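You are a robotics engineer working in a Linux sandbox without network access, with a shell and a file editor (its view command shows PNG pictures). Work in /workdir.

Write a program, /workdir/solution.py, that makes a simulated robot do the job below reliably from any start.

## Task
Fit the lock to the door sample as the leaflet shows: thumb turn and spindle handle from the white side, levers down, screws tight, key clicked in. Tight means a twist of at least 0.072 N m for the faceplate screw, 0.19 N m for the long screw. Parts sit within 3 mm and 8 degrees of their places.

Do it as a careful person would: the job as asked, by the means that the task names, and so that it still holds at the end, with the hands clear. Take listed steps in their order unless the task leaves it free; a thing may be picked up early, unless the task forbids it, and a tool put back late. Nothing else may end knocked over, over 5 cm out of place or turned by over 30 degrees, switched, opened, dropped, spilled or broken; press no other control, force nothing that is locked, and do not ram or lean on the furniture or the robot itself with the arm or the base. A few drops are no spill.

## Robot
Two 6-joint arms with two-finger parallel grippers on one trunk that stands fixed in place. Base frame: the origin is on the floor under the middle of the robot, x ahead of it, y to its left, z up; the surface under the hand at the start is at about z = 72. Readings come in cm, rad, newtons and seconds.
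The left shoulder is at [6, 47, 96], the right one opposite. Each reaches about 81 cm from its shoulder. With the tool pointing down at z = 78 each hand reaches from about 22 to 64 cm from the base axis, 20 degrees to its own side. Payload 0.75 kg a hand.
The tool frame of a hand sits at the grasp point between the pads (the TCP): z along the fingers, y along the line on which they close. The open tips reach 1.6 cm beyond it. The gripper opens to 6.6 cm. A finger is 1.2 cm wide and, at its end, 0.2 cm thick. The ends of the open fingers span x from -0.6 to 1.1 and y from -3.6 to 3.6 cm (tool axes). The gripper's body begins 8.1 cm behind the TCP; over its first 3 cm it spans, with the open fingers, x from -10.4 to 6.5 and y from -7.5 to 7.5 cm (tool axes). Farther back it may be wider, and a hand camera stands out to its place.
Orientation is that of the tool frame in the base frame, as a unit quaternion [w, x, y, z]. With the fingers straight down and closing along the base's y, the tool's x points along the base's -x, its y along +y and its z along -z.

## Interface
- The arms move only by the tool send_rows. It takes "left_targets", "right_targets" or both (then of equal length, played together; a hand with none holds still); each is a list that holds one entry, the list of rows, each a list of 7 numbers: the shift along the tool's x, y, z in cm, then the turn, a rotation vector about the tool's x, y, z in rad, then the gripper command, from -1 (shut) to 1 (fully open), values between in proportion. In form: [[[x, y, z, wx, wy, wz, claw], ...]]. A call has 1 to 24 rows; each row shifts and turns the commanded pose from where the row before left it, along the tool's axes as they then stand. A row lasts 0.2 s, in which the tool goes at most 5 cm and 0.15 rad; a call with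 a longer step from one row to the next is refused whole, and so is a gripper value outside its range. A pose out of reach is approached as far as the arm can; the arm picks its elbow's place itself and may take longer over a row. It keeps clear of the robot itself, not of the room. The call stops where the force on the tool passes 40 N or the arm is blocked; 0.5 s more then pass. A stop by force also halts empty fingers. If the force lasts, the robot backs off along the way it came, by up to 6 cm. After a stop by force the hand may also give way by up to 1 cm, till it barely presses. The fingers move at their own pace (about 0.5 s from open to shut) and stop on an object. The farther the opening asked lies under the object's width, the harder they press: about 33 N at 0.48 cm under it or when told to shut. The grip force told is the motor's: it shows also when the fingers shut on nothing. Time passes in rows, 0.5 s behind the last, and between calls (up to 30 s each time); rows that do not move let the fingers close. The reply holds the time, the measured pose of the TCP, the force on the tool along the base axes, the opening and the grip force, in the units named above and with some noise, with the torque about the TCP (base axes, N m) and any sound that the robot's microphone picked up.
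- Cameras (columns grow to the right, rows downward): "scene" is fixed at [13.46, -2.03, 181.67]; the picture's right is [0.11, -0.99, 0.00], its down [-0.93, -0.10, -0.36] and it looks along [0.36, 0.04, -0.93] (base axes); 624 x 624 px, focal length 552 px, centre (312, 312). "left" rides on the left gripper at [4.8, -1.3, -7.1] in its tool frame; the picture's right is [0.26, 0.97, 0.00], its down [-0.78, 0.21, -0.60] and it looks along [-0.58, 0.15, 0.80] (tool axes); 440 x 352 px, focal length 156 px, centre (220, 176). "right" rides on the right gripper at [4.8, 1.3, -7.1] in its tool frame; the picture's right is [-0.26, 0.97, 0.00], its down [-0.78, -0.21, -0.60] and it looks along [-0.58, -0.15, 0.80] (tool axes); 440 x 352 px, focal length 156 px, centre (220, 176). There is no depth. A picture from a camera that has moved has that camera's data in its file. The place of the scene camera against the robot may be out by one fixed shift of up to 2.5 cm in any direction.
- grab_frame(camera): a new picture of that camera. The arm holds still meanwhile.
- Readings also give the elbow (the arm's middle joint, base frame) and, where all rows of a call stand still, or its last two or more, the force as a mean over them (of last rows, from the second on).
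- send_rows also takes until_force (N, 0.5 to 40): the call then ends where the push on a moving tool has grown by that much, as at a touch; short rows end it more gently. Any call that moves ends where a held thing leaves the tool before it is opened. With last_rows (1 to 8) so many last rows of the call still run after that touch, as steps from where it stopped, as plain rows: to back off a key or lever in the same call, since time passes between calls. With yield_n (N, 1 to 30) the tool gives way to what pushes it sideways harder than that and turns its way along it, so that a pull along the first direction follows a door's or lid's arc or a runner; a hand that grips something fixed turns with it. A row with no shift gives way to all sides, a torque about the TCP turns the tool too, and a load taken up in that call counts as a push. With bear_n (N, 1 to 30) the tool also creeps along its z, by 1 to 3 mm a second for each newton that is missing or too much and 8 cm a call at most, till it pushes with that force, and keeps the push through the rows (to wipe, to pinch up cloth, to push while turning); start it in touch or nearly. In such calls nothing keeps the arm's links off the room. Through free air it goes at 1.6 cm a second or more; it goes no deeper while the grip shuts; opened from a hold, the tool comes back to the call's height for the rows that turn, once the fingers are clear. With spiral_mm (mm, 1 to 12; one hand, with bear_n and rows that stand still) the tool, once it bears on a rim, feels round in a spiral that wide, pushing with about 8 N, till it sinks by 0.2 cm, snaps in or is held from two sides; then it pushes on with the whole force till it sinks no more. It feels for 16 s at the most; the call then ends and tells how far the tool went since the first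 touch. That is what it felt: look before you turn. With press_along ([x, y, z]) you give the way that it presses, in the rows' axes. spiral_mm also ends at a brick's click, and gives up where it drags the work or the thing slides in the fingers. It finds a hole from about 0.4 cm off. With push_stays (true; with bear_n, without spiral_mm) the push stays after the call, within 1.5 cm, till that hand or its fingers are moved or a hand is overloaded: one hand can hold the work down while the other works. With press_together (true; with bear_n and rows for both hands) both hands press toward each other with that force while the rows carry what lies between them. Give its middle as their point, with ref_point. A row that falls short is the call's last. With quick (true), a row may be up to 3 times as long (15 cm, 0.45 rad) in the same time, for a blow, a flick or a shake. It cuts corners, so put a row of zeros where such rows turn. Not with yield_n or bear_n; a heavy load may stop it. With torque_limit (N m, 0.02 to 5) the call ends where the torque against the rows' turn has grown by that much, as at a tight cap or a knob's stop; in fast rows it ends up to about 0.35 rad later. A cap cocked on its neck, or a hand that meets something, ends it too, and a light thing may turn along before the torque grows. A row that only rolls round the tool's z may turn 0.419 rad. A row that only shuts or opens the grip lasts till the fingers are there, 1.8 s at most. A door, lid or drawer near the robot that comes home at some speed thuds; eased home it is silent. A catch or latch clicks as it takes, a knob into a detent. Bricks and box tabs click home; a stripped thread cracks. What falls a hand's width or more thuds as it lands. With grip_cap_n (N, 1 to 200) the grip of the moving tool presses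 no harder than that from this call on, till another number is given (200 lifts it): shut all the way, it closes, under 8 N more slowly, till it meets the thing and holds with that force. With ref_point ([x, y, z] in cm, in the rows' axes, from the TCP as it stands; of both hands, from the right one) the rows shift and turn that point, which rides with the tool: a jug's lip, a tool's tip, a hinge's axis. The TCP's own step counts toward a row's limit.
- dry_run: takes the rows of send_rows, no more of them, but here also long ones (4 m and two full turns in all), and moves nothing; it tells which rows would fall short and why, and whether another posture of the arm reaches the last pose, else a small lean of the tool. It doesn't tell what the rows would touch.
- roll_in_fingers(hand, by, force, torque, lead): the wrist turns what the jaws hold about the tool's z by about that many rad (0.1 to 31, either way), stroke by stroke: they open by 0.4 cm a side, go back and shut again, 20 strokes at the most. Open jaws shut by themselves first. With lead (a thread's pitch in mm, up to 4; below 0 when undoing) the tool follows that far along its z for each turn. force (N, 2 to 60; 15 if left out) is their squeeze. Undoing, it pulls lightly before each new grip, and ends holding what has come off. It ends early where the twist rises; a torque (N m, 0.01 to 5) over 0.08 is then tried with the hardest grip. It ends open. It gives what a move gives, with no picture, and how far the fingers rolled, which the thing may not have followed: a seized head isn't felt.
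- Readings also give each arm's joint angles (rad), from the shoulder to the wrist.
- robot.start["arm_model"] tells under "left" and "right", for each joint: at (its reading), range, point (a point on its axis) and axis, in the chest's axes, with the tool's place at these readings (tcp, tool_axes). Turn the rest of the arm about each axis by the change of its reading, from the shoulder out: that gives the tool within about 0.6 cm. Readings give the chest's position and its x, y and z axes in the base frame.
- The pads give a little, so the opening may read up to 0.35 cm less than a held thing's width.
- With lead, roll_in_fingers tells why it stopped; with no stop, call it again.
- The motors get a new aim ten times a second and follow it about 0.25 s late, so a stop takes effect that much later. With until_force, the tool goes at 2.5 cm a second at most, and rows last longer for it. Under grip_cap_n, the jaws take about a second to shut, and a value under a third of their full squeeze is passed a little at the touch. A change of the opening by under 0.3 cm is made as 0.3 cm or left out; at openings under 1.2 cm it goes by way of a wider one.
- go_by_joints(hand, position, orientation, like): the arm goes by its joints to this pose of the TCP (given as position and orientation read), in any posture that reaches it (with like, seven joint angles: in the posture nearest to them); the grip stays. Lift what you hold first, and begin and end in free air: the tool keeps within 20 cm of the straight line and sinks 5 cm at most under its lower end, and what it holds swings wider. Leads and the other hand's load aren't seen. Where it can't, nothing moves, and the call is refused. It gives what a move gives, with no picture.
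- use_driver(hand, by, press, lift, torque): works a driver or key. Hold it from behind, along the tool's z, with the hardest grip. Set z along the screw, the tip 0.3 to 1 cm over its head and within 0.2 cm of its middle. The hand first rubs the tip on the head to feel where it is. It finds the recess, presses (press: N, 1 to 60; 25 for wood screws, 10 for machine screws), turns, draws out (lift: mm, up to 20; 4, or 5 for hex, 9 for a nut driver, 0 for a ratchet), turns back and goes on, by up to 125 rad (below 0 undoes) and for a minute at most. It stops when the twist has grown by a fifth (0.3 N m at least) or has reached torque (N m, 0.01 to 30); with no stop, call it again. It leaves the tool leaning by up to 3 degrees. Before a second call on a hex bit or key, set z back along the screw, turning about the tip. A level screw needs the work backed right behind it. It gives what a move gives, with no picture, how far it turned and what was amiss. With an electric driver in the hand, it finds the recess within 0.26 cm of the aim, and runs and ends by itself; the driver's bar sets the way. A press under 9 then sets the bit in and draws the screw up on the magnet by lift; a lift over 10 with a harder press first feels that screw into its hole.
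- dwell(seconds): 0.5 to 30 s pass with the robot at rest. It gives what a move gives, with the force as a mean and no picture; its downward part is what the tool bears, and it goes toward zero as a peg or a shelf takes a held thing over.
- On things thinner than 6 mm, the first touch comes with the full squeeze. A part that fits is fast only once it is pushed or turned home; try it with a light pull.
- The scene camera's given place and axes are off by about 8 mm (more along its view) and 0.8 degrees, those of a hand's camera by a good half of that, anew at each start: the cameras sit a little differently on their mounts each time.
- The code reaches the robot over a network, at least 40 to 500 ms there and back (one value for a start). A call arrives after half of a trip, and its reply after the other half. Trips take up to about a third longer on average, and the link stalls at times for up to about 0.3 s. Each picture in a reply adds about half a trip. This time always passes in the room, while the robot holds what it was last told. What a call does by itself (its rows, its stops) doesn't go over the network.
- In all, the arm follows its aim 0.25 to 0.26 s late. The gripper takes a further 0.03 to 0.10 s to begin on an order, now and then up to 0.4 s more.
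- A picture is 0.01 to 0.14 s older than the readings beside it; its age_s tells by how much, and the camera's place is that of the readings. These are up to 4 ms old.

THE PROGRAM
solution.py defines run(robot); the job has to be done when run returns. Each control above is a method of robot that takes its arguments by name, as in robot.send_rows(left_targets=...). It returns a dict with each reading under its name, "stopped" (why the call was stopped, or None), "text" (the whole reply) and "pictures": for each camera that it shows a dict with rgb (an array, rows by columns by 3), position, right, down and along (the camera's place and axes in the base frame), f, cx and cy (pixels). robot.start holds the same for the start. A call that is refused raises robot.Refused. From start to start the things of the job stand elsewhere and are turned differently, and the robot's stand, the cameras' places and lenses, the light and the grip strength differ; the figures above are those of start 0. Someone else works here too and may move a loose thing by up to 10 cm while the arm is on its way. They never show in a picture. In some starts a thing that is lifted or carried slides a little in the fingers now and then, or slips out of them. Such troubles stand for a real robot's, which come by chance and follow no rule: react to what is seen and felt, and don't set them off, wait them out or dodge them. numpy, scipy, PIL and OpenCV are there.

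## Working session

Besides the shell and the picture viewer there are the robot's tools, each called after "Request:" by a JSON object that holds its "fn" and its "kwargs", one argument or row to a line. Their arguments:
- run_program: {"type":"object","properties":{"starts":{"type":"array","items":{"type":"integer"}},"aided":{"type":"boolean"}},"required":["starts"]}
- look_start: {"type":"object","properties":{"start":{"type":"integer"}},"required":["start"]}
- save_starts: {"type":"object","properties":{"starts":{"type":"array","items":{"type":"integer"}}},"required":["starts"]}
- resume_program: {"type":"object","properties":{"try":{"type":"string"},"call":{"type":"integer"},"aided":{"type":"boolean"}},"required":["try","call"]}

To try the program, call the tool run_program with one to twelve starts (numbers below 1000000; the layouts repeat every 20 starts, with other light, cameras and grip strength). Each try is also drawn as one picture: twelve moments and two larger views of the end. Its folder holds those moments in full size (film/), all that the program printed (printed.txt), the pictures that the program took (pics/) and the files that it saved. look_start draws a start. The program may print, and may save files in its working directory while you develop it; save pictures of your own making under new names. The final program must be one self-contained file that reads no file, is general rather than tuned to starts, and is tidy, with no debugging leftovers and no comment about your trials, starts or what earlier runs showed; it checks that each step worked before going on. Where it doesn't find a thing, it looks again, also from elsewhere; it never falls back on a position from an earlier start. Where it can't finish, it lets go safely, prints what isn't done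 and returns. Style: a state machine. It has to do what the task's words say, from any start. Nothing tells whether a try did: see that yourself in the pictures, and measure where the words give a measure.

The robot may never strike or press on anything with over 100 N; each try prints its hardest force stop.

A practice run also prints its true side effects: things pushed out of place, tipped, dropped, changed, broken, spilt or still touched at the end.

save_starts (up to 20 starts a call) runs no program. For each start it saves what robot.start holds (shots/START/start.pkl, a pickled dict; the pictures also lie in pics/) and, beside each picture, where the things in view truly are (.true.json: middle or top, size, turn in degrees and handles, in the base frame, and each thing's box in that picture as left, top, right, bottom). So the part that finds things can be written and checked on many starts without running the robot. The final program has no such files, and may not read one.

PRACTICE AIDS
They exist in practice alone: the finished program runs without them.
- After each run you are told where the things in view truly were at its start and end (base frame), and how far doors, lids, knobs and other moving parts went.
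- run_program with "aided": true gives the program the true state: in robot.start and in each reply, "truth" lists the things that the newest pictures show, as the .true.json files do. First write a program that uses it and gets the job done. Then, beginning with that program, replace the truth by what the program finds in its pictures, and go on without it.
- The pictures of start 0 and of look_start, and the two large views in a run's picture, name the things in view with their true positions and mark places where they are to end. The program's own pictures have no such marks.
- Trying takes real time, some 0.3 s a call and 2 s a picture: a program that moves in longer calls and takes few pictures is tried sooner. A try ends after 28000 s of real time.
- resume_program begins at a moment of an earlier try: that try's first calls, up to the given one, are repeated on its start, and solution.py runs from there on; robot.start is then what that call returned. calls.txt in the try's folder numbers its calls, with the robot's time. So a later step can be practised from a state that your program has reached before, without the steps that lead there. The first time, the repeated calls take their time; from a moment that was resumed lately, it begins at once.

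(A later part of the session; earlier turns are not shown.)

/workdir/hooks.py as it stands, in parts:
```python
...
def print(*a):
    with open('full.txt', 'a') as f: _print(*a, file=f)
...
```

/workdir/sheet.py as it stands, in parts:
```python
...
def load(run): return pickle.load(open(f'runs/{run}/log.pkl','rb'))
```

```bash
cd /workdir && cat src/80_steps.py; cat hooks.py e0.py e1.py mk.py
```

```text
# ----------------------------------------------------------------------------
# The steps of the leaflet.
# ----------------------------------------------------------------------------

FREE_REACH, LADEN_REACH = 74.5, 68.0


class Job(Bench):
    def door_points(self, xs=(-12, 0, 12), zs=(12, DOOR_TOP)):
        return place(self.door.pose, [(x, y, z) for x in xs for y in (-2, 2) for z in zs])

    def gauge_door(self):
        """Both arms look at the door from their side, which also shows them their own errors."""
        for arm in self.scene.arms:
            for direction, distance in (((0.3, 0.6 * arm.sense, -0.7), 22), ((0.1, 0.9 * arm.sense, -0.3), 20)):
                self.watch(arm, self.door_points(), direction, distance)
                if not self.see([arm], self.door):
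                    raise Trouble("the door sample is not where it was")
            self.park(arm)

    def shift_door(self, shift):
        door, arm = self.door, self.nearer(self.door)
        merits, joints = rate(arm, door, door.grasps, [shifted(door.pose, shift + 6 * unit(shift)), door.pose])
        for choice in best_of(merits, 1):
            self.take(arm, door, door.grasps[choice], joints[choice, -1])
            door.play = None
            arm.haul(shifted(arm.tool.pose, shift), 25, force=4)
            arm.rest()
            self.let_go(arm)
            self.note(door, pose(np.r_[door.pose[:2, 3], BENCH], turn(Z * heading(door.pose))), 0.4, 3)
            self.park(arm)
            return self.gauge_door()
        raise Trouble("the hands find no way to shift the door sample")

    def draw_door(self):
        """Draws the door sample nearer if its far end is at the limit of an arm's reach."""
        far = place(self.door.pose, PILOT_X * X)
        beyond = max(self.right.span(far) - FREE_REACH, min(arm.span(far) for arm in self.scene.arms) - LADEN_REACH,
                     self.left.span(self.door.pose[:3, 3]) + 2 - LADEN_REACH)
        if beyond > 1:
            self.shift_door(-X * min(1.4 * beyond, 11.5))

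    def return_door(self):
        away = (self.door_place - self.door.pose[:3, 3]) * [1, 1, 0]
        if np.linalg.norm(away) > 4.6:
            self.shift_door(away - 2 * unit(away))

    # Putting in

    def oversee(self, course, distance):
        """Has the free arm watch the part and its hole, if it can, across the view of the hand that bears it."""
        eye, way = course.part.bearer.other, course.way
        balls = course.part.shape.balls(course.place(course.entry + 1))[:, :3]
        hole = place(course.place(course.entry), course.tip)
        across = unit(np.cross(way, hole - eye.other.camera.pose[:3, 3]))
        across *= np.sign(across @ (hole - eye.shoulder[:3, 3]))
        direction = across + 0.5 * way if way[2] < -0.5 else (0.8, 0.3 * way[1], -0.5)
        near = balls[np.linalg.norm(balls - hole, axis=1) < 0.8 * distance]
        points = np.vstack([near[::len(near) // 8 + 1], hole + np.outer((-2, 0, 0, 2), X)])
        tools = [course.tool(course.entry / 2), course.tool(0), course.tool(0) @ pose(-STANDOFF * Z)]
        try:
            self.watch(eye, points, direction, distance, [eye.other.nearest(tool, eye.other.joints) for tool in tools])
        except Trouble:
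            return []
        return [eye]

    def glance(self, course, eyes):
        """The hand that bears the part, and those that watch, see how it stands to the door."""
        marks = [self.door] * (course.parent.parent is self.door) + [course.parent]
        if self.lock.parent is self.door and course.way[2] < -0.5 and self.door in marks:
            marks.insert(1, self.lock)
        self.check_hold(course.part.bearer, eyes, marks)

    def creep(self, course, eyes, beyond, aside=(0, 0)):
        """Takes aim from 1 cm off and goes on slowly, one way, as if the tip went in by so much."""
        arm = course.part.bearer
        if course.short < course.entry + 0.3:
            arm.lean(course.tool(course.entry + 0.3, aside), -course.way)
        arm.line(course.tool(course.entry + 1, aside))
        self.glance(course, eyes)
        for short in (0.6, 0.25):
            arm.follow(arm.track([course.tool(course.entry + short, aside)]))
        arm.follow(arm.track([course.tool(course.entry - beyond, aside)]), pace=0.06, free=False)

    def enter(self, course, eyes, beyond):
        """Creeps up to the hole, time and again, until the tip goes in. Where a good aim fails, it aims aside."""
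        aims = [(0, 0), (0, 0), (0, 0.07), (0, -0.07), (0.07, 0), (-0.07, 0), (0, 0.14), (0, -0.14)]
        self.glance(course, eyes)
        for _ in range(16):
            self.creep(course, eyes, beyond, aims[0])
            if course.short < course.entry - 0.55 * beyond:
                return
            if np.linalg.norm(course.miss()[:2] - aims[0]) < 0.09:
                aims.append(aims.pop(0))
        raise Trouble(f"the {course.part.name} does not go in")

    def stir(self, course, radius, force):
        """Leans the part on what stops it, leads it twice round its way and rocks it about that."""
        arm, tools = course.part.bearer, []
        axis, tool = pose(place(course.part.pose, course.tip), course.frame), course.tool(course.short)
        for share in np.linspace(0, 1, 25)[1:]:
            size, angle = radius * np.sin(np.pi * share) ** 0.5, 4 * np.pi * share
            step = pose((size * np.cos(angle), size * np.sin(angle), 0.15), turn(Z * size * 0.2 * np.sin(1.5 * angle)))
            tools.append(axis @ step @ inverse(axis) @ tool)
        arm.target = arm.joints
        arm.follow(arm.track(tools), pace=0.6, force=force * course.way, free=False)

    def bear(self, course, stride, force):
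        """Aims the part a stride further and pushes on it; a hand that backs the work pushes back."""
        arm = course.part.bearer
        if arm.other.backing is not None:
            arm.other.lean(arm.other.backing, -course.way, -min(force + 1, 9) * course.way)
        miss = difference(course.tool(course.short), arm.tool.pose)
        miss[:3] -= course.way * (miss[:3] @ course.way)
        course.trim = 0.75 * course.trim + 0.6 * miss / max(1, 2.5 * np.linalg.norm(miss[:3]), 25 * np.linalg.norm(miss[3:]))
        arm.lean(nudged(course.tool(course.short - stride), course.trim), course.way, force * course.way)

    def slide(self, course, near, limit=5.0, longest=0.8):
        """Slides a part that has gone in on to within `near` of its seat, and stirs it where it sticks."""
        stride, force, patience = 0.3, 0.5, 3.0
        while course.short > near and patience > 0:
            before, most = course.short, limit * (0.6 if patience == 3 else 1)
            self.bear(course, stride, force)
            gain = before - course.short
            if gain < 0.08 and force >= most:
                force *= 0.7
                self.stir(course, 0.3 - 0.05 * patience, force)
                patience -= 0.2 if before - course.short > 0.1 else 1
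            force = np.clip(force + np.clip(1.5 - 2 * gain / stride, -1, 1.5), 0, most)
            stride = np.clip(1.3 * gain + 0.1, 0.1, min(longest, course.short + 0.2))
        return course.short <= near

    def press(self, course, forces):
        """Pushes on a part by one force after the other, until it clicks or strays; tells whether it clicked."""
        clicks = self.scene.clicks
        for force in forces:
            self.bear(course, 0.1, force)
            if self.scene.clicks > clicks or np.linalg.norm(course.miss()[:2]) > 0.3 + 0.02 * force:
                break
        return self.scene.clicks > clicks

    def send_home(self, course, eyes, limit):
        """Slides and presses a part on by a force up to a limit, and sees whether it is home."""
        arm = course.part.bearer
        if self.slide(course, 0.45, limit):
            self.press(course, np.linspace(0, limit, 5)[1:])
        if arm.other.backing is not None:
            self.bear(course, 0, limit / 2)
        self.bear(course, 0, 0)
        self.door.loosen(lying(self.door.pose, 0.2, 0.7))
        self.see([arm, *eyes], self.door, course.parent, course.part)
        return course.short < 0.15

    def fit_lock(self):
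        arm, lock = self.left, self.lock
        course = Course(lock, self.door, [pose(DOOR_TOP * Z)], -Z, (0, 0, -7.4), 7.1, hover=3.5)
        self.fetch(arm, course, lift=6, tilt=20)
        eyes = self.oversee(course, 17)
        self.enter(course, eyes, 0.6)
        if not self.slide(course, 0.6, longest=1.2):
            raise Trouble("the lock sticks in its mortise")
        self.door.shape = door_shape(lock_in=True)
        for radius in (0.15, 0.2, 0.25, 0.3, 0.3):
            self.bear(course, 0.3, 2)
            self.stir(course, radius, 3)
            self.let_go(arm, self.door)
            self.door.loosen(lying(self.door.pose, 0.1, 0.4))
            lock.reset(self.door, pose((DOOR_TOP + 0.15) * Z), doubt([0.1, 0.1, 0.15], [1, 0.6, 0.5]))
            if self.see([arm, *eyes], self.door, lock) and course.short + 11 * abs(lock.local[2, 0]) < 0.19:
                return self.scene.tie(lock, self.door, course.place(0), doubt([0.1, 0.08, 0.02], [0.5, 0.1, 0.3]))
            self.take(arm, lock, lock.taken, arm.joints)
        raise Trouble("the faceplate does not lie flush")

    def set_screw(self, screw, x):
        arm, length = self.right, screw.shape.length
        seats = spun(pose((x, 0, DOOR_TOP + PROUD + 0.2)))
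        course = Course(screw, self.door, seats, -Z, -length * Z, length - PROUD - 0.2, hover=2)
        self.fetch(arm, course, lift=length - 0.5, tilt=60)
        eyes = self.oversee(course, 11)
        for _ in range(6):
            self.enter(course, eyes, 0.4)
            if arm.haul(course.tool(0), 1.5, stride=0.6) < 0.5:
                break
        else:
            raise Trouble(f"the {screw.name} does not go in")
        self.let_go(arm, self.door)
        screw.reset(self.door, pose((x, 0, DOOR_TOP + PROUD)), doubt(0.03, [1, 1, 0]))
        if not self.see([arm, *eyes], self.door, screw):
            raise Trouble(f"the {screw.name} does not stand in its hole")

    def drive(self, screw):
        """Sets the bit on a screw and bears on it, which starts the motor, until the clutch clicks."""
        arm = self.driver.bearer or self.right
        if arm.span(screw.pose[:3, 3]) > max(LADEN_REACH, arm.other.span(screw.pose[:3, 3])) + 1.5:
            arm = arm.other
        course = Course(self.driver, screw, spun(np.eye(4)), -Z, (0, 0, 0), 0, hover=3)
        self.fetch(arm, course, lift=8, tilt=25)
        eyes = self.oversee(course, 12)
        self.glance(course, eyes)
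        for _ in range(10):
            self.creep(course, eyes, 0.25)
            for depth in (0.5, 0.75, 1.0, 1.25):
                if course.short < 0.4 - depth:
                    arm.follow(arm.track([course.tool(-depth)]), pace=0.06, free=False)
            if np.linalg.norm(course.miss()[:2]) < 0.13 and self.press(course, (2, 4, 7, 10, 13) + (16,) * 8):
                if course.short < -0.3 and not self.press(course, (16, 16)):
                    break
        else:
            raise Trouble(f"the {screw.name} is not tight")
        self.draw_bit(course)
        screw.reset(self.door, pose((*screw.local[:2, 3], DOOR_TOP + 0.4)), doubt(0.03, [1, 1, 0]))

    def draw_bit(self, course):
        """Pulls lightly and turns back by degrees, as the twist that is left clamps the bit in the recess."""
        arm, seated, short = self.driver.bearer, self.driver.pose, course.short
        for angle in np.arange(0, 18, 1.5):
            arm.lean(nudged(seated, np.r_[0.8 * Z, angle * DEG * Z]) @ inverse(self.driver.local), Z)
            if course.short > short + 0.45:
                break
        arm.line(shifted(arm.tool.pose, 4 * Z), free=False)

    def stow_driver(self):
        arm = self.right
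        seats = [pose(0.6 * Z, turn(Z * angle * DEG)) for angle in (0, -9, 9, -18, 18)]
        course = Course(self.driver, self.block, seats, -Z, (0, 0, 0), 6.4)
        self.fetch(arm, course, lift=8, tilt=25)
        self.enter(course, [], 0.6)
        self.slide(course, 0.2, longest=1.2)
        self.let_go(arm)

    def fit_level(self, arm, course, lift, distance, back):
        """Puts a part in along a level way and presses it home, if need be against the other hand."""
        self.fetch(arm, course, lift)
        eyes = self.oversee(course, distance)
        self.enter(course, eyes, 0.55)
        if back is not self.door or not self.send_home(course, eyes, 6.5):
            self.brace(arm.other, back, course.part.pose[:3, 3])
            self.send_home(course, [], 11 if back is self.door else 6)
            self.unbrace(arm.other)
        self.let_go(arm, self.door)
        self.see([arm, *eyes], self.door, course.part)

    def fit_cylinder(self):
        course = Course(self.cylinder, self.door, [pose((CYLINDER_X, -0.1, HOLE_HEIGHT))], -Y, (-0.8, -3, 0), 6.02)
        self.fit_level(self.left, course, 3, 14, self.door)

    def fit_spindle(self):
        course = Course(self.spindle, self.door, [pose((SPINDLE_X, PLATE_FACE, HOLE_HEIGHT))], -Y, -SPINDLE * Y, SPINDLE)
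        self.fit_level(self.left, course, 6, 14, self.door)
        self.spindle.play = doubt([0.03, 0.5, 0.03], 2)

    def fit_socket(self):
        course = Course(self.socket, self.spindle, [pose(-2 * PLATE_FACE * Y, turn(np.pi * Z))], Y, (0, 0, 0), 1.76)
        self.fit_level(self.right, course, 6, 12, self.spindle)

    def fit_key(self):
        course = Course(self.key, self.cylinder, [pose(-3 * Y)], Y, 2.6 * Y, 2.6)
        self.fit_level(self.right, course, 3, 10, self.door)


# ---------------- development hooks ----------------
import pickle, io, os, time, traceback, base64
np.set_printoptions(precision=2, suppress=True, linewidth=170)
DEV = dict(fits=[], calls=0, clock=0, truth={}, shots=[], log=[], pics=[], verbose=False)


_print = print
def print(*a):
    with open('full.txt', 'a') as f: _print(*a, file=f)
def brief(*a): print(*a); _print(*a)


class Counted:
    def __init__(s, robot): s._r = robot; s.start = robot.start; s.Refused = robot.Refused
    def __getattr__(s, n):
        f = getattr(s._r, n)
        def g(**k):
            r = f(**k); DEV['calls'] += 1; DEV['clock'] = r.get('clock', DEV.get('clock'))
            for t in r.get('truth') or []: DEV['truth'][t['name']] = t
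            if r.get('truth'): DEV['last'] = r['truth']
            if n != 'grab_frame':
                extra = [l for l in r['text'].split('\n') if not l.startswith(('left_', 'right_', 'clock', 'chest', 'truth', 'stops so far', 'left joints allow', 'right joints allow'))]
                if extra: print('  [%d] %s' % (DEV['calls'], ' | '.join(extra)[:400]))
            return r
        return g


class Pk(pickle.Pickler):
    def persistent_id(s, o):
        if isinstance(o, Counted): return 'robot'
        if isinstance(o, type) and globals().get(o.__name__) is o and o.__module__ == __name__: return o.__name__
    def reducer_override(s, o):
        if type(o).__module__ == __name__ and not isinstance(o, type) and hasattr(o, '__dict__') and not callable(o):
            return object.__new__, (type(o),), o.__dict__
        return NotImplemented


def unpickle(data, robot=None):
    u = pickle.Unpickler(io.BytesIO(data)); u.persistent_load = lambda n: robot if n == 'robot' else globals()[n]
    return u.load()


def checkpoint(job, name):
    with open('ck_%s.pkl' % name, 'wb') as f: Pk(f).dump(dict(job=job, calls=DEV['calls'], truth=DEV['truth']))
    print('== %s  call %d  t=%s  cpu %.0f' % (name, DEV['calls'], DEV.get('clock'), time.process_time()))


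def fmt(step): return '[%s | %s]' % (' '.join('%.2f' % v for v in step[:3]), ' '.join('%.1f' % v for v in np.degrees(step[3:])))


def draw(picture, shape, where, solids, label):
    S = Sighting(picture, shape, where, solids); H, W = picture.free.shape; px = S.pixels
    box = (0, 0, W, H) if len(px) < 3 else (max(0, int(px[:, 0].min()) - 20), max(0, int(px[:, 1].min()) - 20), min(W, int(px[:, 0].max()) + 20), min(H, int(px[:, 1].max()) + 20))
    s = min(440 / (box[2] - box[0]), 330 / (box[3] - box[1]))
    im = cv2.resize(picture.rgb.astype(np.uint8)[box[1]:box[3], box[0]:box[2]], None, fx=s, fy=s, interpolation=cv2.INTER_CUBIC)
    if len(px) >= 3:
        o, c = S.measure(2)
        for (u, v), oo, cc in zip(px, o, c):
            cv2.circle(im, (int(((u - box[0] + .5) * s - .5) * 8), int(((v - box[1] + .5) * s - .5) * 8)), 6, (0, 255, 0) if abs(oo) < .8 and cc > .4 else (255, 0, 255), -1, cv2.LINE_AA, 3)
    cv2.putText(im, label, (3, 14), 0, .45, (0, 0, 0), 3); cv2.putText(im, label, (3, 14), 0, .45, (255, 255, 0), 1)
    return im


_fit, _sight = Scene.fit, Scene.sight
def _kept_fit(self, views, thing, *a):
    r = _fit(self, views, thing, *a); DEV['fits'].append(r); return r
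def _logged_sight(self, views, thing):
    DEV['fits'] = []; guess = thing.pose; solids = [self.solids(without=[thing]) + arm.other.solids() for arm in views]; tools = [arm.tool.pose for arm in views]
    seen = _sight(self, views, thing); F = DEV['fits']
    wide = len(F) > 1 and F[1][0].support > F[0][0].support + .07; fit, _, spread = F[int(wide)]
    step = fit.steps(guess); n = len(DEV['shots']); chi = np.sqrt(step @ np.linalg.solve(spread, step))
    if DEV.get('fitlog', False) or wide or not seen or chi > 5:
        print('  fit%d c%d %s %s %.2f/%.0f %s chi %.1f%s%s' % (n, DEV['calls'], ''.join(arm.name[0] for arm in views), thing.name, fit.support, fit.extent, fmt(step[:6]), chi, ' SHIFT(%.2f)' % F[0][0].support if wide else '', '' if seen else ' UNSEEN'))
    os.makedirs('fits', exist_ok=True)
    for i, (arm, picture) in enumerate(views.items()):
        cv2.imwrite('fits/%03d.jpg' % (n + i), draw(picture, thing.shape, fit.poses[i], solids[i], '%d %s %s %.2f' % (n + i, arm.name[0], thing.name, fit.support))[:, :, ::-1], [1, 90]); DEV['shots'].append(n + i)
        DEV['pics'].append(dict(n=n + i, group=n, f=picture.f, rgb=cv2.imencode('.png', picture.rgb.astype(np.uint8))[1] if DEV.get('keep', True) else None, free=np.packbits(picture.free), camera=picture.camera.copy(), name=thing.name, guess=guess, spread=spread, pose=fit.poses[i], support=fit.support, solids=solids[i], arm=arm.name, tool=tools[i]))
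    return seen
Scene.fit, Scene.sight = _kept_fit, _logged_sight


def snap(arm, name):
    cv2.imwrite('%s.png' % name, arm.look().rgb.astype(np.uint8)[:, :, ::-1])


def true_pose(name):
    T = DEV['truth']; t = T[name]; c = np.array(t['centre'], float); R = turn(Z * (t['yaw'] + 90) * DEG)
    if name == 'lock cylinder':
        R = turn(Z * (T['cylinder rest']['yaw'] + 90) * DEG); return pose(c + R @ [.5, -1.45, 0], R)
    if name == 'door key': return pose(c + R @ [0, .15, 0], R)
    if name == 'spindle handle': return pose(c, turn(Z * t['yaw'] * DEG) @ turn(-Y * np.pi / 2)) @ pose((0, 1, 4.95))
    if name == 'socket handle': return pose(c, turn(Z * (t['yaw'] + 180) * DEG) @ turn(Y * np.pi / 2)) @ pose((0, -2.8, 4.95))
    c[2] = {'mortise lock': 80.3, 'electric cross screwdriver': 72.6, 'screw stand': 76.5}.get(name, 72)
    return pose(c, R)


def run(robot):
    robot = Counted(robot)
    for t in robot.start.get('truth') or []: DEV['truth'][t['name']] = t
    try:
        if RESUME:
            saved = unpickle(base64.b64decode(RESUME), robot); job = saved['job']; DEV['calls'] = saved['calls']; DEV['truth'] = saved['truth']; reshape(job)
        else:
            job = Job(robot)
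        develop(job)
    except Exception:
        if 'job' in locals(): checkpoint(job, 'fail')
        print(traceback.format_exc()); brief('FAIL', ' > '.join(f.name for f in traceback.extract_tb(__import__('sys').exc_info()[2]) if len(f.name) > 3)[-200:], traceback.format_exc().split('\n')[-2])
    finally:
        pickle.dump(DEV['pics'], open('fits.pkl', 'wb')); pickle.dump(DEV['log'], open('log.pkl', 'wb'))
        print('cpu %.0f' % time.process_time())


_follow = Arm.follow
def _logged_follow(self, targets, *a, **k):
    before = self.joints; r = _follow(self, targets, *a, **k)
    if DEV['verbose']:
        f = lambda v: ' '.join('%5.1f' % x for x in v * 1e3)
        print('   c%d want %s | got %s | lag %s' % (DEV['calls'], f(self.target - before), f(self.joints - before), f(self.aim - self.joints)))
    return r
Arm.follow = _logged_follow
NAMES = {'door': 'door sample', 'lock': 'mortise lock', 'cylinder': 'lock cylinder', 'key': 'door key', 'driver': 'electric cross screwdriver', 'stand': 'screw stand', 'spindle': 'spindle handle', 'socket': 'socket handle', 'leaflet': 'leaflet'}
def survey(job):
    for arm in job.scene.arms:
        for x, y, lean in ((45, 16, 0.5), (60, 28, 0.45), (46, 38, 0.35)):
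            arm.travel(arm.nearest(pose((x, -y * arm.sense, 104), axes((lean, 0, -1), -X)), arm.joints))
            r = job.robot.grab_frame(camera=arm.name)
            DEV['log'].append(dict(arm=arm.name, reply={k: v for k, v in r.items() if k != 'text'}, joints=arm.joints, opening=arm.opening))
    DEV['log'].append(dict(start=job.robot.start, truth=dict(DEV['truth'])))
    if 'cylinder rest' not in DEV['truth']:
        a = job.left; c = DEV['truth']['lock cylinder']['centre']; job.watch(a, [c], (1, -.2, -1.3), 20); a.look(); job.park(a)
    for a, n in NAMES.items():
        if n in DEV['truth']: job.note(getattr(job, a), true_pose(n), .3, 2)
    job.gauge_door(); job.door_place = job.door.pose[:3, 3]

DEV['last'] = []
def T(*words):
    return [(t['centre'], t.get('yaw'), t.get('tilt')) for t in DEV['last'] if any(w in t['name'] for w in words)]

def zoom(arm, point, name, r=40):
    p = arm.look(); u, v = p.project(np.asarray(point))[0].astype(int); u, v = np.clip(u, r, 440 - r), np.clip(v, r, 352 - r)
    im = cv2.resize(p.rgb[v - r:v + r, u - r:u + r].astype(np.uint8), (400, 400), interpolation=cv2.INTER_CUBIC)
    cv2.imwrite('%s.png' % name, im[:, :, ::-1])

def reshape(job):
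    class R: start = {**job.robot.start, 'pictures': {a.name: a.lens for a in job.scene.arms}}
    keep = dict(DEV); sight, Scene.sight = Scene.sight, lambda *a: None; new = Job(R); Scene.sight = sight
    for a, b in zip(job.scene.frames, new.scene.frames):
        if isinstance(a, Thing):
            for k in ('shape', 'grasps', 'weight', 'centre'):
                if hasattr(b, k): setattr(a, k, getattr(b, k))
    for k, v in new.__dict__.items(): job.__dict__.setdefault(k, v)
    for a in job.scene.arms: a.__dict__.setdefault('backing', None)
    job.scene.__dict__.setdefault('clicks', 0)
    job.door.shape = door_shape(job.lock.parent is job.door)

def logged(cls, name, after):
    f = getattr(cls, name)
    def g(self, *a, **k):
        r = f(self, *a, **k); t = after(self, r, *a, **k)
        if t: print(t)
        return r
    setattr(cls, name, g)

def desc(tool):
    a = tool[:3, 2]; return '%.0f/%.0f%s' % (np.degrees(np.arctan2(a[1], a[0])), np.degrees(np.arcsin(-a[2])), 'u' if tool[2, 0] > 0 else 'd')

logged(Arm, 'haul', lambda s, r, *a, **k: ' haul left %.2f' % r)
logged(Bench, 'take', lambda s, r, arm, part, grasp, q: ' took %s %s w%.2f %s q%s' % (arm.name[0], part.name, arm.opening, desc(arm.tool.pose), arm.joints.round(1)))
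_follow2 = Arm.follow
def _f2(self, targets, pace=4.0, **k):
    before = DEV['course'].miss() if pace < .1 else None; r = _follow2(self, targets, pace, **k)
    if pace < .1: c = DEV['course']; print(' enter', before + [0, 0, c.entry], c.miss() + [0, 0, c.entry], desc(self.tool.pose))
    return r
Arm.follow = _f2
logged(Course, '__init__', lambda s, r, *a, **k: DEV.update(course=s))
logged(Job, 'stir', lambda s, r, c, *a: ' stirred %s -> %s' % (a[0], c.miss()))
logged(Bench, 'see', lambda s, r, arms, *t: t[-1] is s.lock and s.lock.parent is s.door and len(t) == 2 and ' lock at %s' % fmt(difference(s.lock.local, pose(DOOR_TOP * Z))))
def quiet(arm, *words):
    arm.look(); return T(*words)
_lean2 = Arm.lean
def _l2(self, goal, way, force=np.zeros(3)):
    r = _lean2(self, goal, way, force)
    if DEV.get('each'): DEV['each'](self)
    if DEV.get('course') and self.load is DEV['course'].part:
        m = DEV['course'].miss(); DEV.setdefault('trail', []).append('%.2f@%.0f(%.0f,%.0f)' % (-m[2], np.linalg.norm(force), 10 * m[0], 10 * m[1]))
    return r
Arm.lean = _l2
def trailed(name):
    f = getattr(Job, name)
    def g(self, course, *a, **k):
        DEV['trail'] = []
        try: return f(self, course, *a, **k)
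        finally: print(' ' + name, ' '.join(DEV['trail']))
    setattr(Job, name, g)
trailed('slide'); trailed('press'); trailed('draw_bit')
def stage(job, name, *words):
    print(T(*words)); job.park(job.left); job.park(job.right); checkpoint(job, name)
def _tr(self, *a):
    Exception.__init__(self, *a); print(' TROUBLE c%d' % DEV['calls'], *a)
Trouble.__init__ = _tr
_oversee = Job.oversee
def _ov(self, course, distance):
    r = _oversee(self, course, distance)
    if not r: checkpoint(self, 'blind%d' % DEV['calls'])
    return r
Job.oversee = _ov
logged(Job, 'send_home', lambda s, r, c, *a: ' seat %s %s' % (c.miss(), [t[0] for t in T(c.part.name.split()[0], 'door s')]))
def squeeze(job):
    arm = job.right; c = DEV['course']
    for n in (12, 18, 25):
        r = arm.call(job.robot.send_rows, left_targets=[[[0] * 6 + [-1]] * 12], right_targets=[[[0] * 6 + [-1]] * 12], bear_n=n, press_together=True)
        brief('squeeze', n, c.miss(), [t[0] for t in quiet(arm, 'handle', 'door s')], r['stopped'])
    job.left.rest(); job.right.rest()
def develop(job):
    s = job.screws
    unb = Bench.unbrace
    def ub(self, arm):
        if DEV['course'].part is job.socket: squeeze(job)
        unb(self, arm)
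    Bench.unbrace = ub
    steps = [('surveyed', lambda: survey(job)), ('drawn', job.draw_door), ('lock', job.fit_lock), ('screw0', lambda: job.set_screw(s[0], -PILOT_X)), ('screws', lambda: job.set_screw(s[1], PILOT_X)),
             ('driven', lambda: (job.drive(s[1]), job.drive(s[0]), job.stow_driver())), ('cylinder', job.fit_cylinder), ('long', lambda: job.set_screw(s[2], LONG_SCREW_X)),
             ('tight', lambda: (job.drive(s[2]), job.stow_driver())), ('spindle', job.fit_spindle), ('socket', job.fit_socket), ('key', job.fit_key), ('end', job.return_door)]
    for name, step in steps[getattr(job, 'at', 0):]:
        step(); job.at = getattr(job, 'at', 0) + 1; stage(job, name, 'door s')
import sys,glob,base64,pickle,re
# mk.py [exp.py] [runs/NNN/ck_name.pkl]  -> solution.py ; no args -> final build
src=''.join(open(f).read() for f in sorted(glob.glob('/workdir/src/*.py')))
if len(sys.argv)>1:
    res='None'
    if len(sys.argv)>2:
        d=open(sys.argv[2],'rb').read(); res=repr(base64.b64encode(d).decode())
        run,name=re.match(r'(.*)/ck_(.*)\.pkl',sys.argv[2]).groups()
        print([l for l in open(run+'/full.txt') if l.startswith('== '+name+' ')])
    src+=open('/workdir/hooks.py').read()+'\n\n'+open('/workdir/e0.py').read()+open(sys.argv[1]).read()+'\nRESUME='+res+'\n'
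compile(src,'solution.py','exec'); open('/workdir/solution.py','w').write(src)
```

```bash
cd /workdir && cat t_s.py ed.py ld.py lg.sh t_b.py; ls runs | tail -40; cat lay.py | head -30; cat dev.py | head -60
```

```text
from ld import *
import ld; Scene.sight=ld._sight
from lay import LAY
NAMES = {'door': 'door sample', 'leaflet':'leaflet', 'driver': 'electric cross screwdriver','lock': 'mortise lock', 'stand': 'screw stand', 'cylinder': 'lock cylinder', 'key': 'door key',  'spindle': 'spindle handle', 'socket': 'socket handle'}
ST=dict(door=[np.eye(4)],leaflet=[np.eye(4)],driver=[pose(.6*Z)],lock=[pose(8.3*Z)],stand=[pose(4.5*Z)],cylinder=[pose(2.5*Z)],key=[pose(2.4*Z)],spindle=[pose(.95*Z,turn(Y*a*np.pi/2)) for a in (-1,1)],socket=[pose(.95*Z,turn(Y*a*np.pi/2)) for a in (-1,1)])
def setup(run):
    log=pickle.load(open('runs/%s/log.pkl'%run,'rb')); last=[e for e in log if 'start' in e][0]
    class R: start=last['start']
    job=Job(R); T=dict(LAY[int(run.split('start')[1])%20]); T.update(last['truth']); DEV['truth']=T; T.setdefault('cylinder rest',dict(yaw=T['lock cylinder']['yaw']+67))
    return job,[e for e in log if 'arm' in e]
def put(job,e):
    arm=getattr(job,e['arm']); arm.links.readings=e['joints']; arm.links.correct(0); arm.fade(0.3); return arm
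def err(w,name):
    if NAMES[name] not in DEV['truth']: return np.zeros(6)
    return difference(w,true_pose(NAMES[name]))
if __name__=='__main__':
  for run in sys.argv[1:]:
    job,E=setup(run); pics=[]; t0=time.time(); out=[run[4:]]
    for e in E:
        arm=put(job,e); p=arm.masked(e['reply']['pictures'][arm.name]); pics.append(p)
        if not job.door.known:
            F=sorted(Search([p],[],job.door.shape,np.eye(4)).finds((30,-30),(85,30)),key=lambda f:-f[0])
            F=[f for f in F if f[1][0,0]>0]; job.note(job.door,F[0][1],3,5); out.append('%.2f/%.2f'%(F[0][0],F[1][0]))
        out.append('y' if job.scene.sight({arm:p},job.door) else 'n')
    for e,p in zip(E,pics): p.camera=put(job,e).camera.pose
    d=err(job.door.pose,'door'); out.append('%.1f'%np.linalg.norm(d[:3]))
    for name in list(NAMES)[1:]:
        th=getattr(job,name)
        F=sorted([f for s in ST[name] for f in Search(pics,job.scene.solids(),th.shape,s).finds((25,-58),(95,58))],key=lambda f:-f[0])
        d=err(F[0][1],name); nxt=next((f[0] for f in F if np.linalg.norm(difference(f[1],F[0][1])*[1,1,1,5,5,5*(name not in('stand',))])>2),0)
        out.append('|%s %.2f/%.2f %.1f %.0f'%(name[:3],F[0][0],nxt,np.linalg.norm(d[:3]),np.degrees(np.linalg.norm(d[3:])))); job.note(th,F[0][1],.5,3)
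    print(*out,'%.0fs'%(time.time()-t0),flush=True)
def sub(f,a,b,n=1):
    f=f if '.' in f else __import__('glob').glob('/workdir/src/%s*'%f)[0]
    s=open(f).read(); assert s.count(a)>=1,(f,a); open(f,'w').write(s.replace(a,b) if n==0 else s.replace(a,b,n))
def cut(f,a,b,new):
    f=f if '.' in f else __import__('glob').glob('/workdir/src/%s*'%f)[0]
    s=open(f).read(); i=s.index(a); j=len(s) if b is None else s.index(b,i+1); open(f,'w').write(s[:i]+new+s[j:])
import glob,sys
exec(''.join(open(f).read() for f in sorted(glob.glob('/workdir/src/*.py')))+open('/workdir/hooks.py').read(),globals())
print=_print
def load_ck(p): return unpickle(open(p,'rb').read())['job']
# lg.sh RUN [starts...] : condensed logs
r=$1; shift
for s in "$@"; do echo "--- $s"; grep -v '^  File\|^    \|^Traceback\|^\[\|^<run_path\|^$\|^cpu\|^== fail\|^== drawn\|^== surveyed\|^FAIL' runs/${r}_start$s/full.txt | cut -c1-${W:-230} | grep -v "${X:-zzz}"; done
from ld import *
from lay import LAY
class R:
    def __init__(s,n): s.start=pickle.load(open('shots/%d/start.pkl'%n,'rb'))
NAMES = {'door': 'door sample', 'lock': 'mortise lock', 'cylinder': 'lock cylinder', 'key': 'door key', 'driver': 'electric cross screwdriver', 'stand': 'screw stand', 'spindle': 'spindle handle', 'socket': 'socket handle','leaflet':'leaflet'}
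import ld; Scene.sight=ld._sight
def desc(where,g):
    a=(where@g)[:3,2]; return '%4.0f/%2.0f%s'%(np.degrees(np.arctan2(a[1],a[0])),np.degrees(np.arcsin(-a[2])),'u' if (where@g)[2,0]>0 else 'd')
def make(n):
    b=Job(R(n)); DEV['truth']=T=dict(LAY[n]); T.setdefault('cylinder rest',dict(yaw=T['lock cylinder']['yaw']+67))
    for a,nm in NAMES.items():
        if nm in T: b.note(getattr(b,a),true_pose(nm),.3,2)
    def sd(shift): b.door.local=shifted(b.door.local,shift)
    b.shift_door=sd; b.draw_door(); return b
if __name__=='__main__':
  for n in (0,2,3,5,6,10,14,15,16,19):
    b=make(n); d=b.door; p=b.driver; t0=time.time()
    far=place(d.pose,PILOT_X*X); out=[n,d.pose[:2,3],round(b.right.span(far),1),round(b.left.span(far),1)]
    if out[2]>69.5:
        c=Course(p,d,spun(pose((PILOT_X,0,DOOR_TOP+.9))),-Z,(0,0,0),0,3)
        e=c.rate(b.left,p.grasps)[0]; r=rate(b.right,p,p.grasps,[shifted(p.pose,8*Z),p.pose])[0]
        row=relay(p,b.right,p.grasps,r,b.left,e)
        out+=[(desc(p.pose,g['pose']),round(g['pose'][2,3],1)) for g in row]
        m,sh,tk=meeting(p,b.right,*row); w=b.right.base.pose@chain(1,sh)[0]@inverse(row[0]['pose']); out+=[w[:3,3],w[:3,2],sh,tk]
    print(*out,round(time.time()-t0,1))
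067_start13
068_start20
068_start21
068_start22
068_start23
069_start24
069_start25
069_start26
069_start27
069_start28
069_start29
069_start30
069_start31
069_start32
069_start34
069_start36
069_start39
070_start40
070_start41
070_start42
070_start43
070_start45
070_start56
071_start40
071_start41
071_start42
071_start44
071_start45
071_start56
072_start56
073_start41
073_start56
074_start56
075_start56
076_start40
076_start41
076_start42
076_start44
076_start45
076_start46
import json,glob,numpy as np
LAY=[]
for s in range(20):
    T={}
    for f in glob.glob('/workdir/shots/%d/pics/*.true.json'%s):
        d=json.load(open(f)); d=d['things'] if isinstance(d,dict) and 'things' in d else d
        for t in d: T[t['name']]=t
    for f in glob.glob('/workdir/runs/06[89]_start%d/log.pkl'%(s+20)): T.update(__import__('pickle').load(open(f,'rb'))[-1]['truth'])
    LAY.append(T)
if __name__=='__main__':
    for s,T in enumerate(LAY):
        def f(n,o=90):
            t=T.get(n); return '%3.0f %3.0f %4.0f'%(t['centre'][0],t['centre'][1],(t['yaw']+o+180)%360-180) if t else ' '*12
        print('%2d'%s,' | '.join([f('door sample')[:7],f('mortise lock'),f('lock cylinder'),f('cylinder rest')[7:],f('spindle handle',0),f('socket handle',0),f('door key'),f('screw stand'),f('electric cross screwdriver'),f('leaflet')]))
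import glob,pickle,time,sys,os
for f in sorted(glob.glob('/workdir/src/[1-5]*.py')): exec(compile(open(f).read(),f,'exec'))
np.set_printoptions(precision=3, suppress=True, linewidth=170)
from sheet import *
def campose(p):
    R=np.column_stack([p['right'],p['down'],p['along']]); u,_,vt=np.linalg.svd(R); return pose(p['position'],u@vt)
def overlay(pic,items,s=3,box=None,pad=12):
    S=[Sighting(pic,sh,T) for sh,T in items]
    px=np.vstack([x.pixels for x in S]+[np.zeros((0,2))])
    H,W=pic.free.shape
    if box is None: box=(0,0,W,H) if len(px)==0 else (max(0,int(px[:,0].min())-pad),max(0,int(px[:,1].min())-pad),min(W,int(px[:,0].max())+pad),min(H,int(px[:,1].max())+pad))
    if s>20: s=s/max(box[2]-box[0],box[3]-box[1])
    im=crop(pic.rgb.astype(np.uint8),*box,s)
    for x in S:
        if len(x.pixels)==0: continue
        o,c=x.measure(2)
        for (u,v),oo,cc in zip(x.pixels,o,c):
            cv2.circle(im,(int(((u-box[0]+.5)*s-.5)*8),int(((v-box[1]+.5)*s-.5)*8)),8,(0,255,0) if abs(oo)<.8 and cc>.4 else (255,0,255),-1,cv2.LINE_AA,3)
    return im
def bundle(build,P,names,obs,iters=6,sig=.15,poses=True):
    """obs: list of dict(pic,pose,cov,[args]); fits params and poses"""
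    P=dict(P); P0=dict(P)
    for it in range(iters):
        n=len(names); A=np.eye(n)/sig**2; b=np.array([(P0[k]-P[k])/sig**2 for k in names]); keep=[]; cache={}
        reach=[4,3,3,2][min(it,3)]
        for o in obs:
            a=o.get('args',())
            if a not in cache: cache[a]=(build(P,*a),[build({**P,k:P[k]+1e-4},*a) for k in names])
            sh,alt=cache[a]; T=o['pose']; S=Sighting(o['pic'],sh,T,o.get('solids',()))
            if len(S.index)<10: continue
            off,cl=S.measure(reach); eye=place(inverse(T),o['pic'].eye); base=sh.edges_from(eye)[0]
            Jp=np.zeros((len(off),n))
            for k,s2 in enumerate(alt):
                r=s2.edges_from(eye)[0]
                if len(r)==len(base): Jp[:,k]=(S.across[:,:3]*((r[S.index,:3]-base[S.index,:3])@T[:3,:3].T)).sum(1)/1e-4
            w=S.weights*cl/(1+(off/(.3*reach))**2)
            pr=np.linalg.inv(o['cov']); H=S.across.T@(S.across*w[:,None])+pr; B=S.across.T@(Jp*w[:,None]); g=S.across.T@(w*off)+pr@difference(o.get('guess',T),T)
            A+=Jp.T@(Jp*w[:,None])-B.T@np.linalg.solve(H,B); b+=Jp.T@(w*off)-B.T@np.linalg.solve(H,g); keep.append((o,H,B,g))
            o['support']=np.average(cl*np.exp(-.5*(off/.8)**2),weights=S.weights)
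        d=np.linalg.solve(A,b)
        for k,x in zip(names,d): P[k]+=x
        for o,H,B,g in keep: o['pose']=nudged(o['pose'],np.linalg.solve(H,g-B@d))
    sd=np.sqrt(np.diag(np.linalg.inv(A)))
    print(' '.join('%s=%.3f(%.3f)'%(k,P[k],s) for k,s in zip(names,sd)))
    print('support',np.array([o.get('support',0) for o in obs]).round(2))
    return P

def fitpics(run,name=None,ns=None):
    out=[]
    for d in pickle.load(open(glob.glob('runs/%03d*'%run if isinstance(run,int) else 'runs/'+run)[0]+'/fits.pkl','rb')):
        if (name and d['name']!=name) or (ns is not None and d['n'] not in ns): continue
        if d['rgb'].ndim<3: d['rgb']=cv2.imdecode(d['rgb'],1)
        p=Picture(dict(rgb=d['rgb'],f=d.get('f',156),cx=220,cy=176),d['camera']); p.free=np.unpackbits(d['free']).reshape(352,440).astype(bool)
        out.append({**d,'pic':p})
    return out

def fit_shape(picture,shape,guess,cov,solids=()):
    f=Fitting([picture],[solids],shape,guess,cov).best(); f.pose=f.poses[0]; return f
```

View /workdir/start0/pics/000_scene.png

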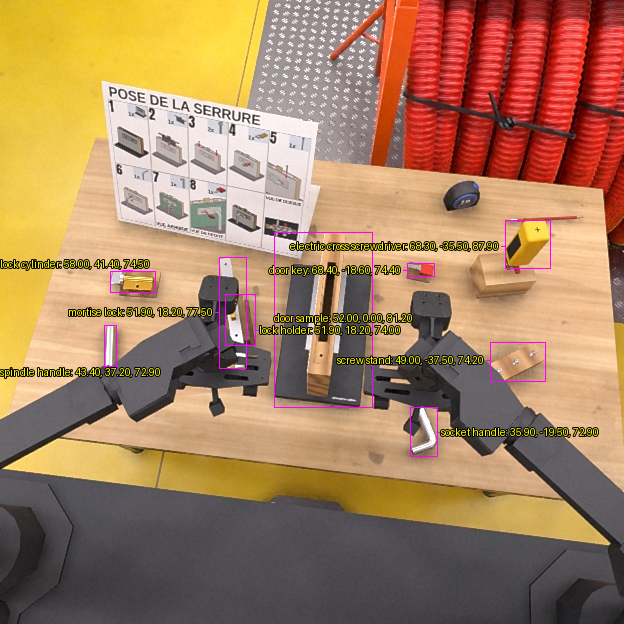

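```bash
cd /workdir && cat sheet.py && python3 -c "
import pickle,cv2,numpy as np
ims=[]
for s in range(20):
    d=pickle.load(open('shots/%d/start.pkl'%s,'rb'))['pictures']['scene']
    ims.append(cv2.resize(np.asarray(d['rgb'],np.uint8),(390,390),interpolation=cv2.INTER_AREA)); print(s,np.round(d['position']),np.round(d['along'],2),round(d['f']),np.shape(d['rgb']))
cv2.imwrite('v/a.png',np.vstack([np.hstack(ims[i*5:i*5+5]) for i in range(4)])[:,:,::-1])
log=pickle.load(open('runs/076_start40/log.pkl','rb'))
ims=[np.asarray(e['reply']['pictures'][e['arm']]['rgb'],np.uint8) for e in log if 'arm' in e]
cv2.imwrite('v/b.png',np.vstack([np.hstack(ims[:3]),np.hstack(ims[3:])])[:,:,::-1])
"
```

```text
import pickle,cv2,numpy as np
def sheet(ims,cols,out='v/a.png',labels=None):
    H=max(i.shape[0] for i in ims);W=max(i.shape[1] for i in ims)
    ims=[cv2.copyMakeBorder(np.ascontiguousarray(i),0,H-i.shape[0],0,W-i.shape[1],0) for i in ims]
    if labels:
        for i,l in zip(ims,labels): cv2.putText(i,str(l),(3,14),0,.5,(255,0,255),1)
    while len(ims)%cols: ims.append(np.zeros_like(ims[0]))
    cv2.imwrite(out,np.vstack([np.hstack(ims[i:i+cols]) for i in range(0,len(ims),cols)])[:,:,::-1])
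def crop(im,x0,y0,x1,y1,s): return cv2.resize(im[y0:y1,x0:x1],None,fx=s,fy=s,interpolation=cv2.INTER_CUBIC)
def load(run): return pickle.load(open(f'runs/{run}/log.pkl','rb'))
0 [ 13.  -2. 182.] [ 0.36  0.04 -0.93] 552 (624, 624, 3)
1 [  7. -97. 167.] [ 0.23  0.72 -0.65] 857 (624, 624, 3)
2 [ 41.  83. 147.] [ 0.09 -0.72 -0.69] 576 (624, 624, 3)
3 [  8. -42. 167.] [ 0.32  0.48 -0.82] 659 (624, 624, 3)
4 [ 28. -16. 179.] [ 0.26  0.2  -0.94] 701 (624, 624, 3)
5 [ 32.  64. 174.] [ 0.19 -0.47 -0.86] 567 (624, 624, 3)
6 [-14. -83. 161.] [ 0.43  0.7  -0.57] 857 (624, 624, 3)
7 [ 31.  67. 162.] [ 0.26 -0.56 -0.79] 661 (624, 624, 3)
8 [ 29.  80. 141.] [ 0.31 -0.75 -0.59] 631 (624, 624, 3)
9 [ 16. -76. 141.] [ 0.31  0.73 -0.6 ] 739 (624, 624, 3)
10 [ -2. -71. 183.] [ 0.31  0.6  -0.74] 857 (624, 624, 3)
11 [-28. 106. 208.] [ 0.42 -0.58 -0.7 ] 857 (624, 624, 3)
12 [ 16. -26. 211.] [ 0.15  0.28 -0.95] 850 (624, 624, 3)
13 [  2. -46. 168.] [ 0.37  0.48 -0.79] 600 (624, 624, 3)
14 [ 21. -60. 148.] [ 0.24  0.65 -0.72] 680 (624, 624, 3)
15 [  6.   6. 216.] [ 0.32 -0.02 -0.95] 779 (624, 624, 3)
16 [ 16. -62. 143.] [ 0.32  0.71 -0.63] 748 (624, 624, 3)
17 [-11. -64. 187.] [ 0.39  0.54 -0.75] 857 (624, 624, 3)
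18 [ 39. -70. 153.] [ 0.04  0.68 -0.74] 673 (624, 624, 3)
19 [ 24. -21. 179.] [ 0.26  0.28 -0.92] 625 (624, 624, 3)
```

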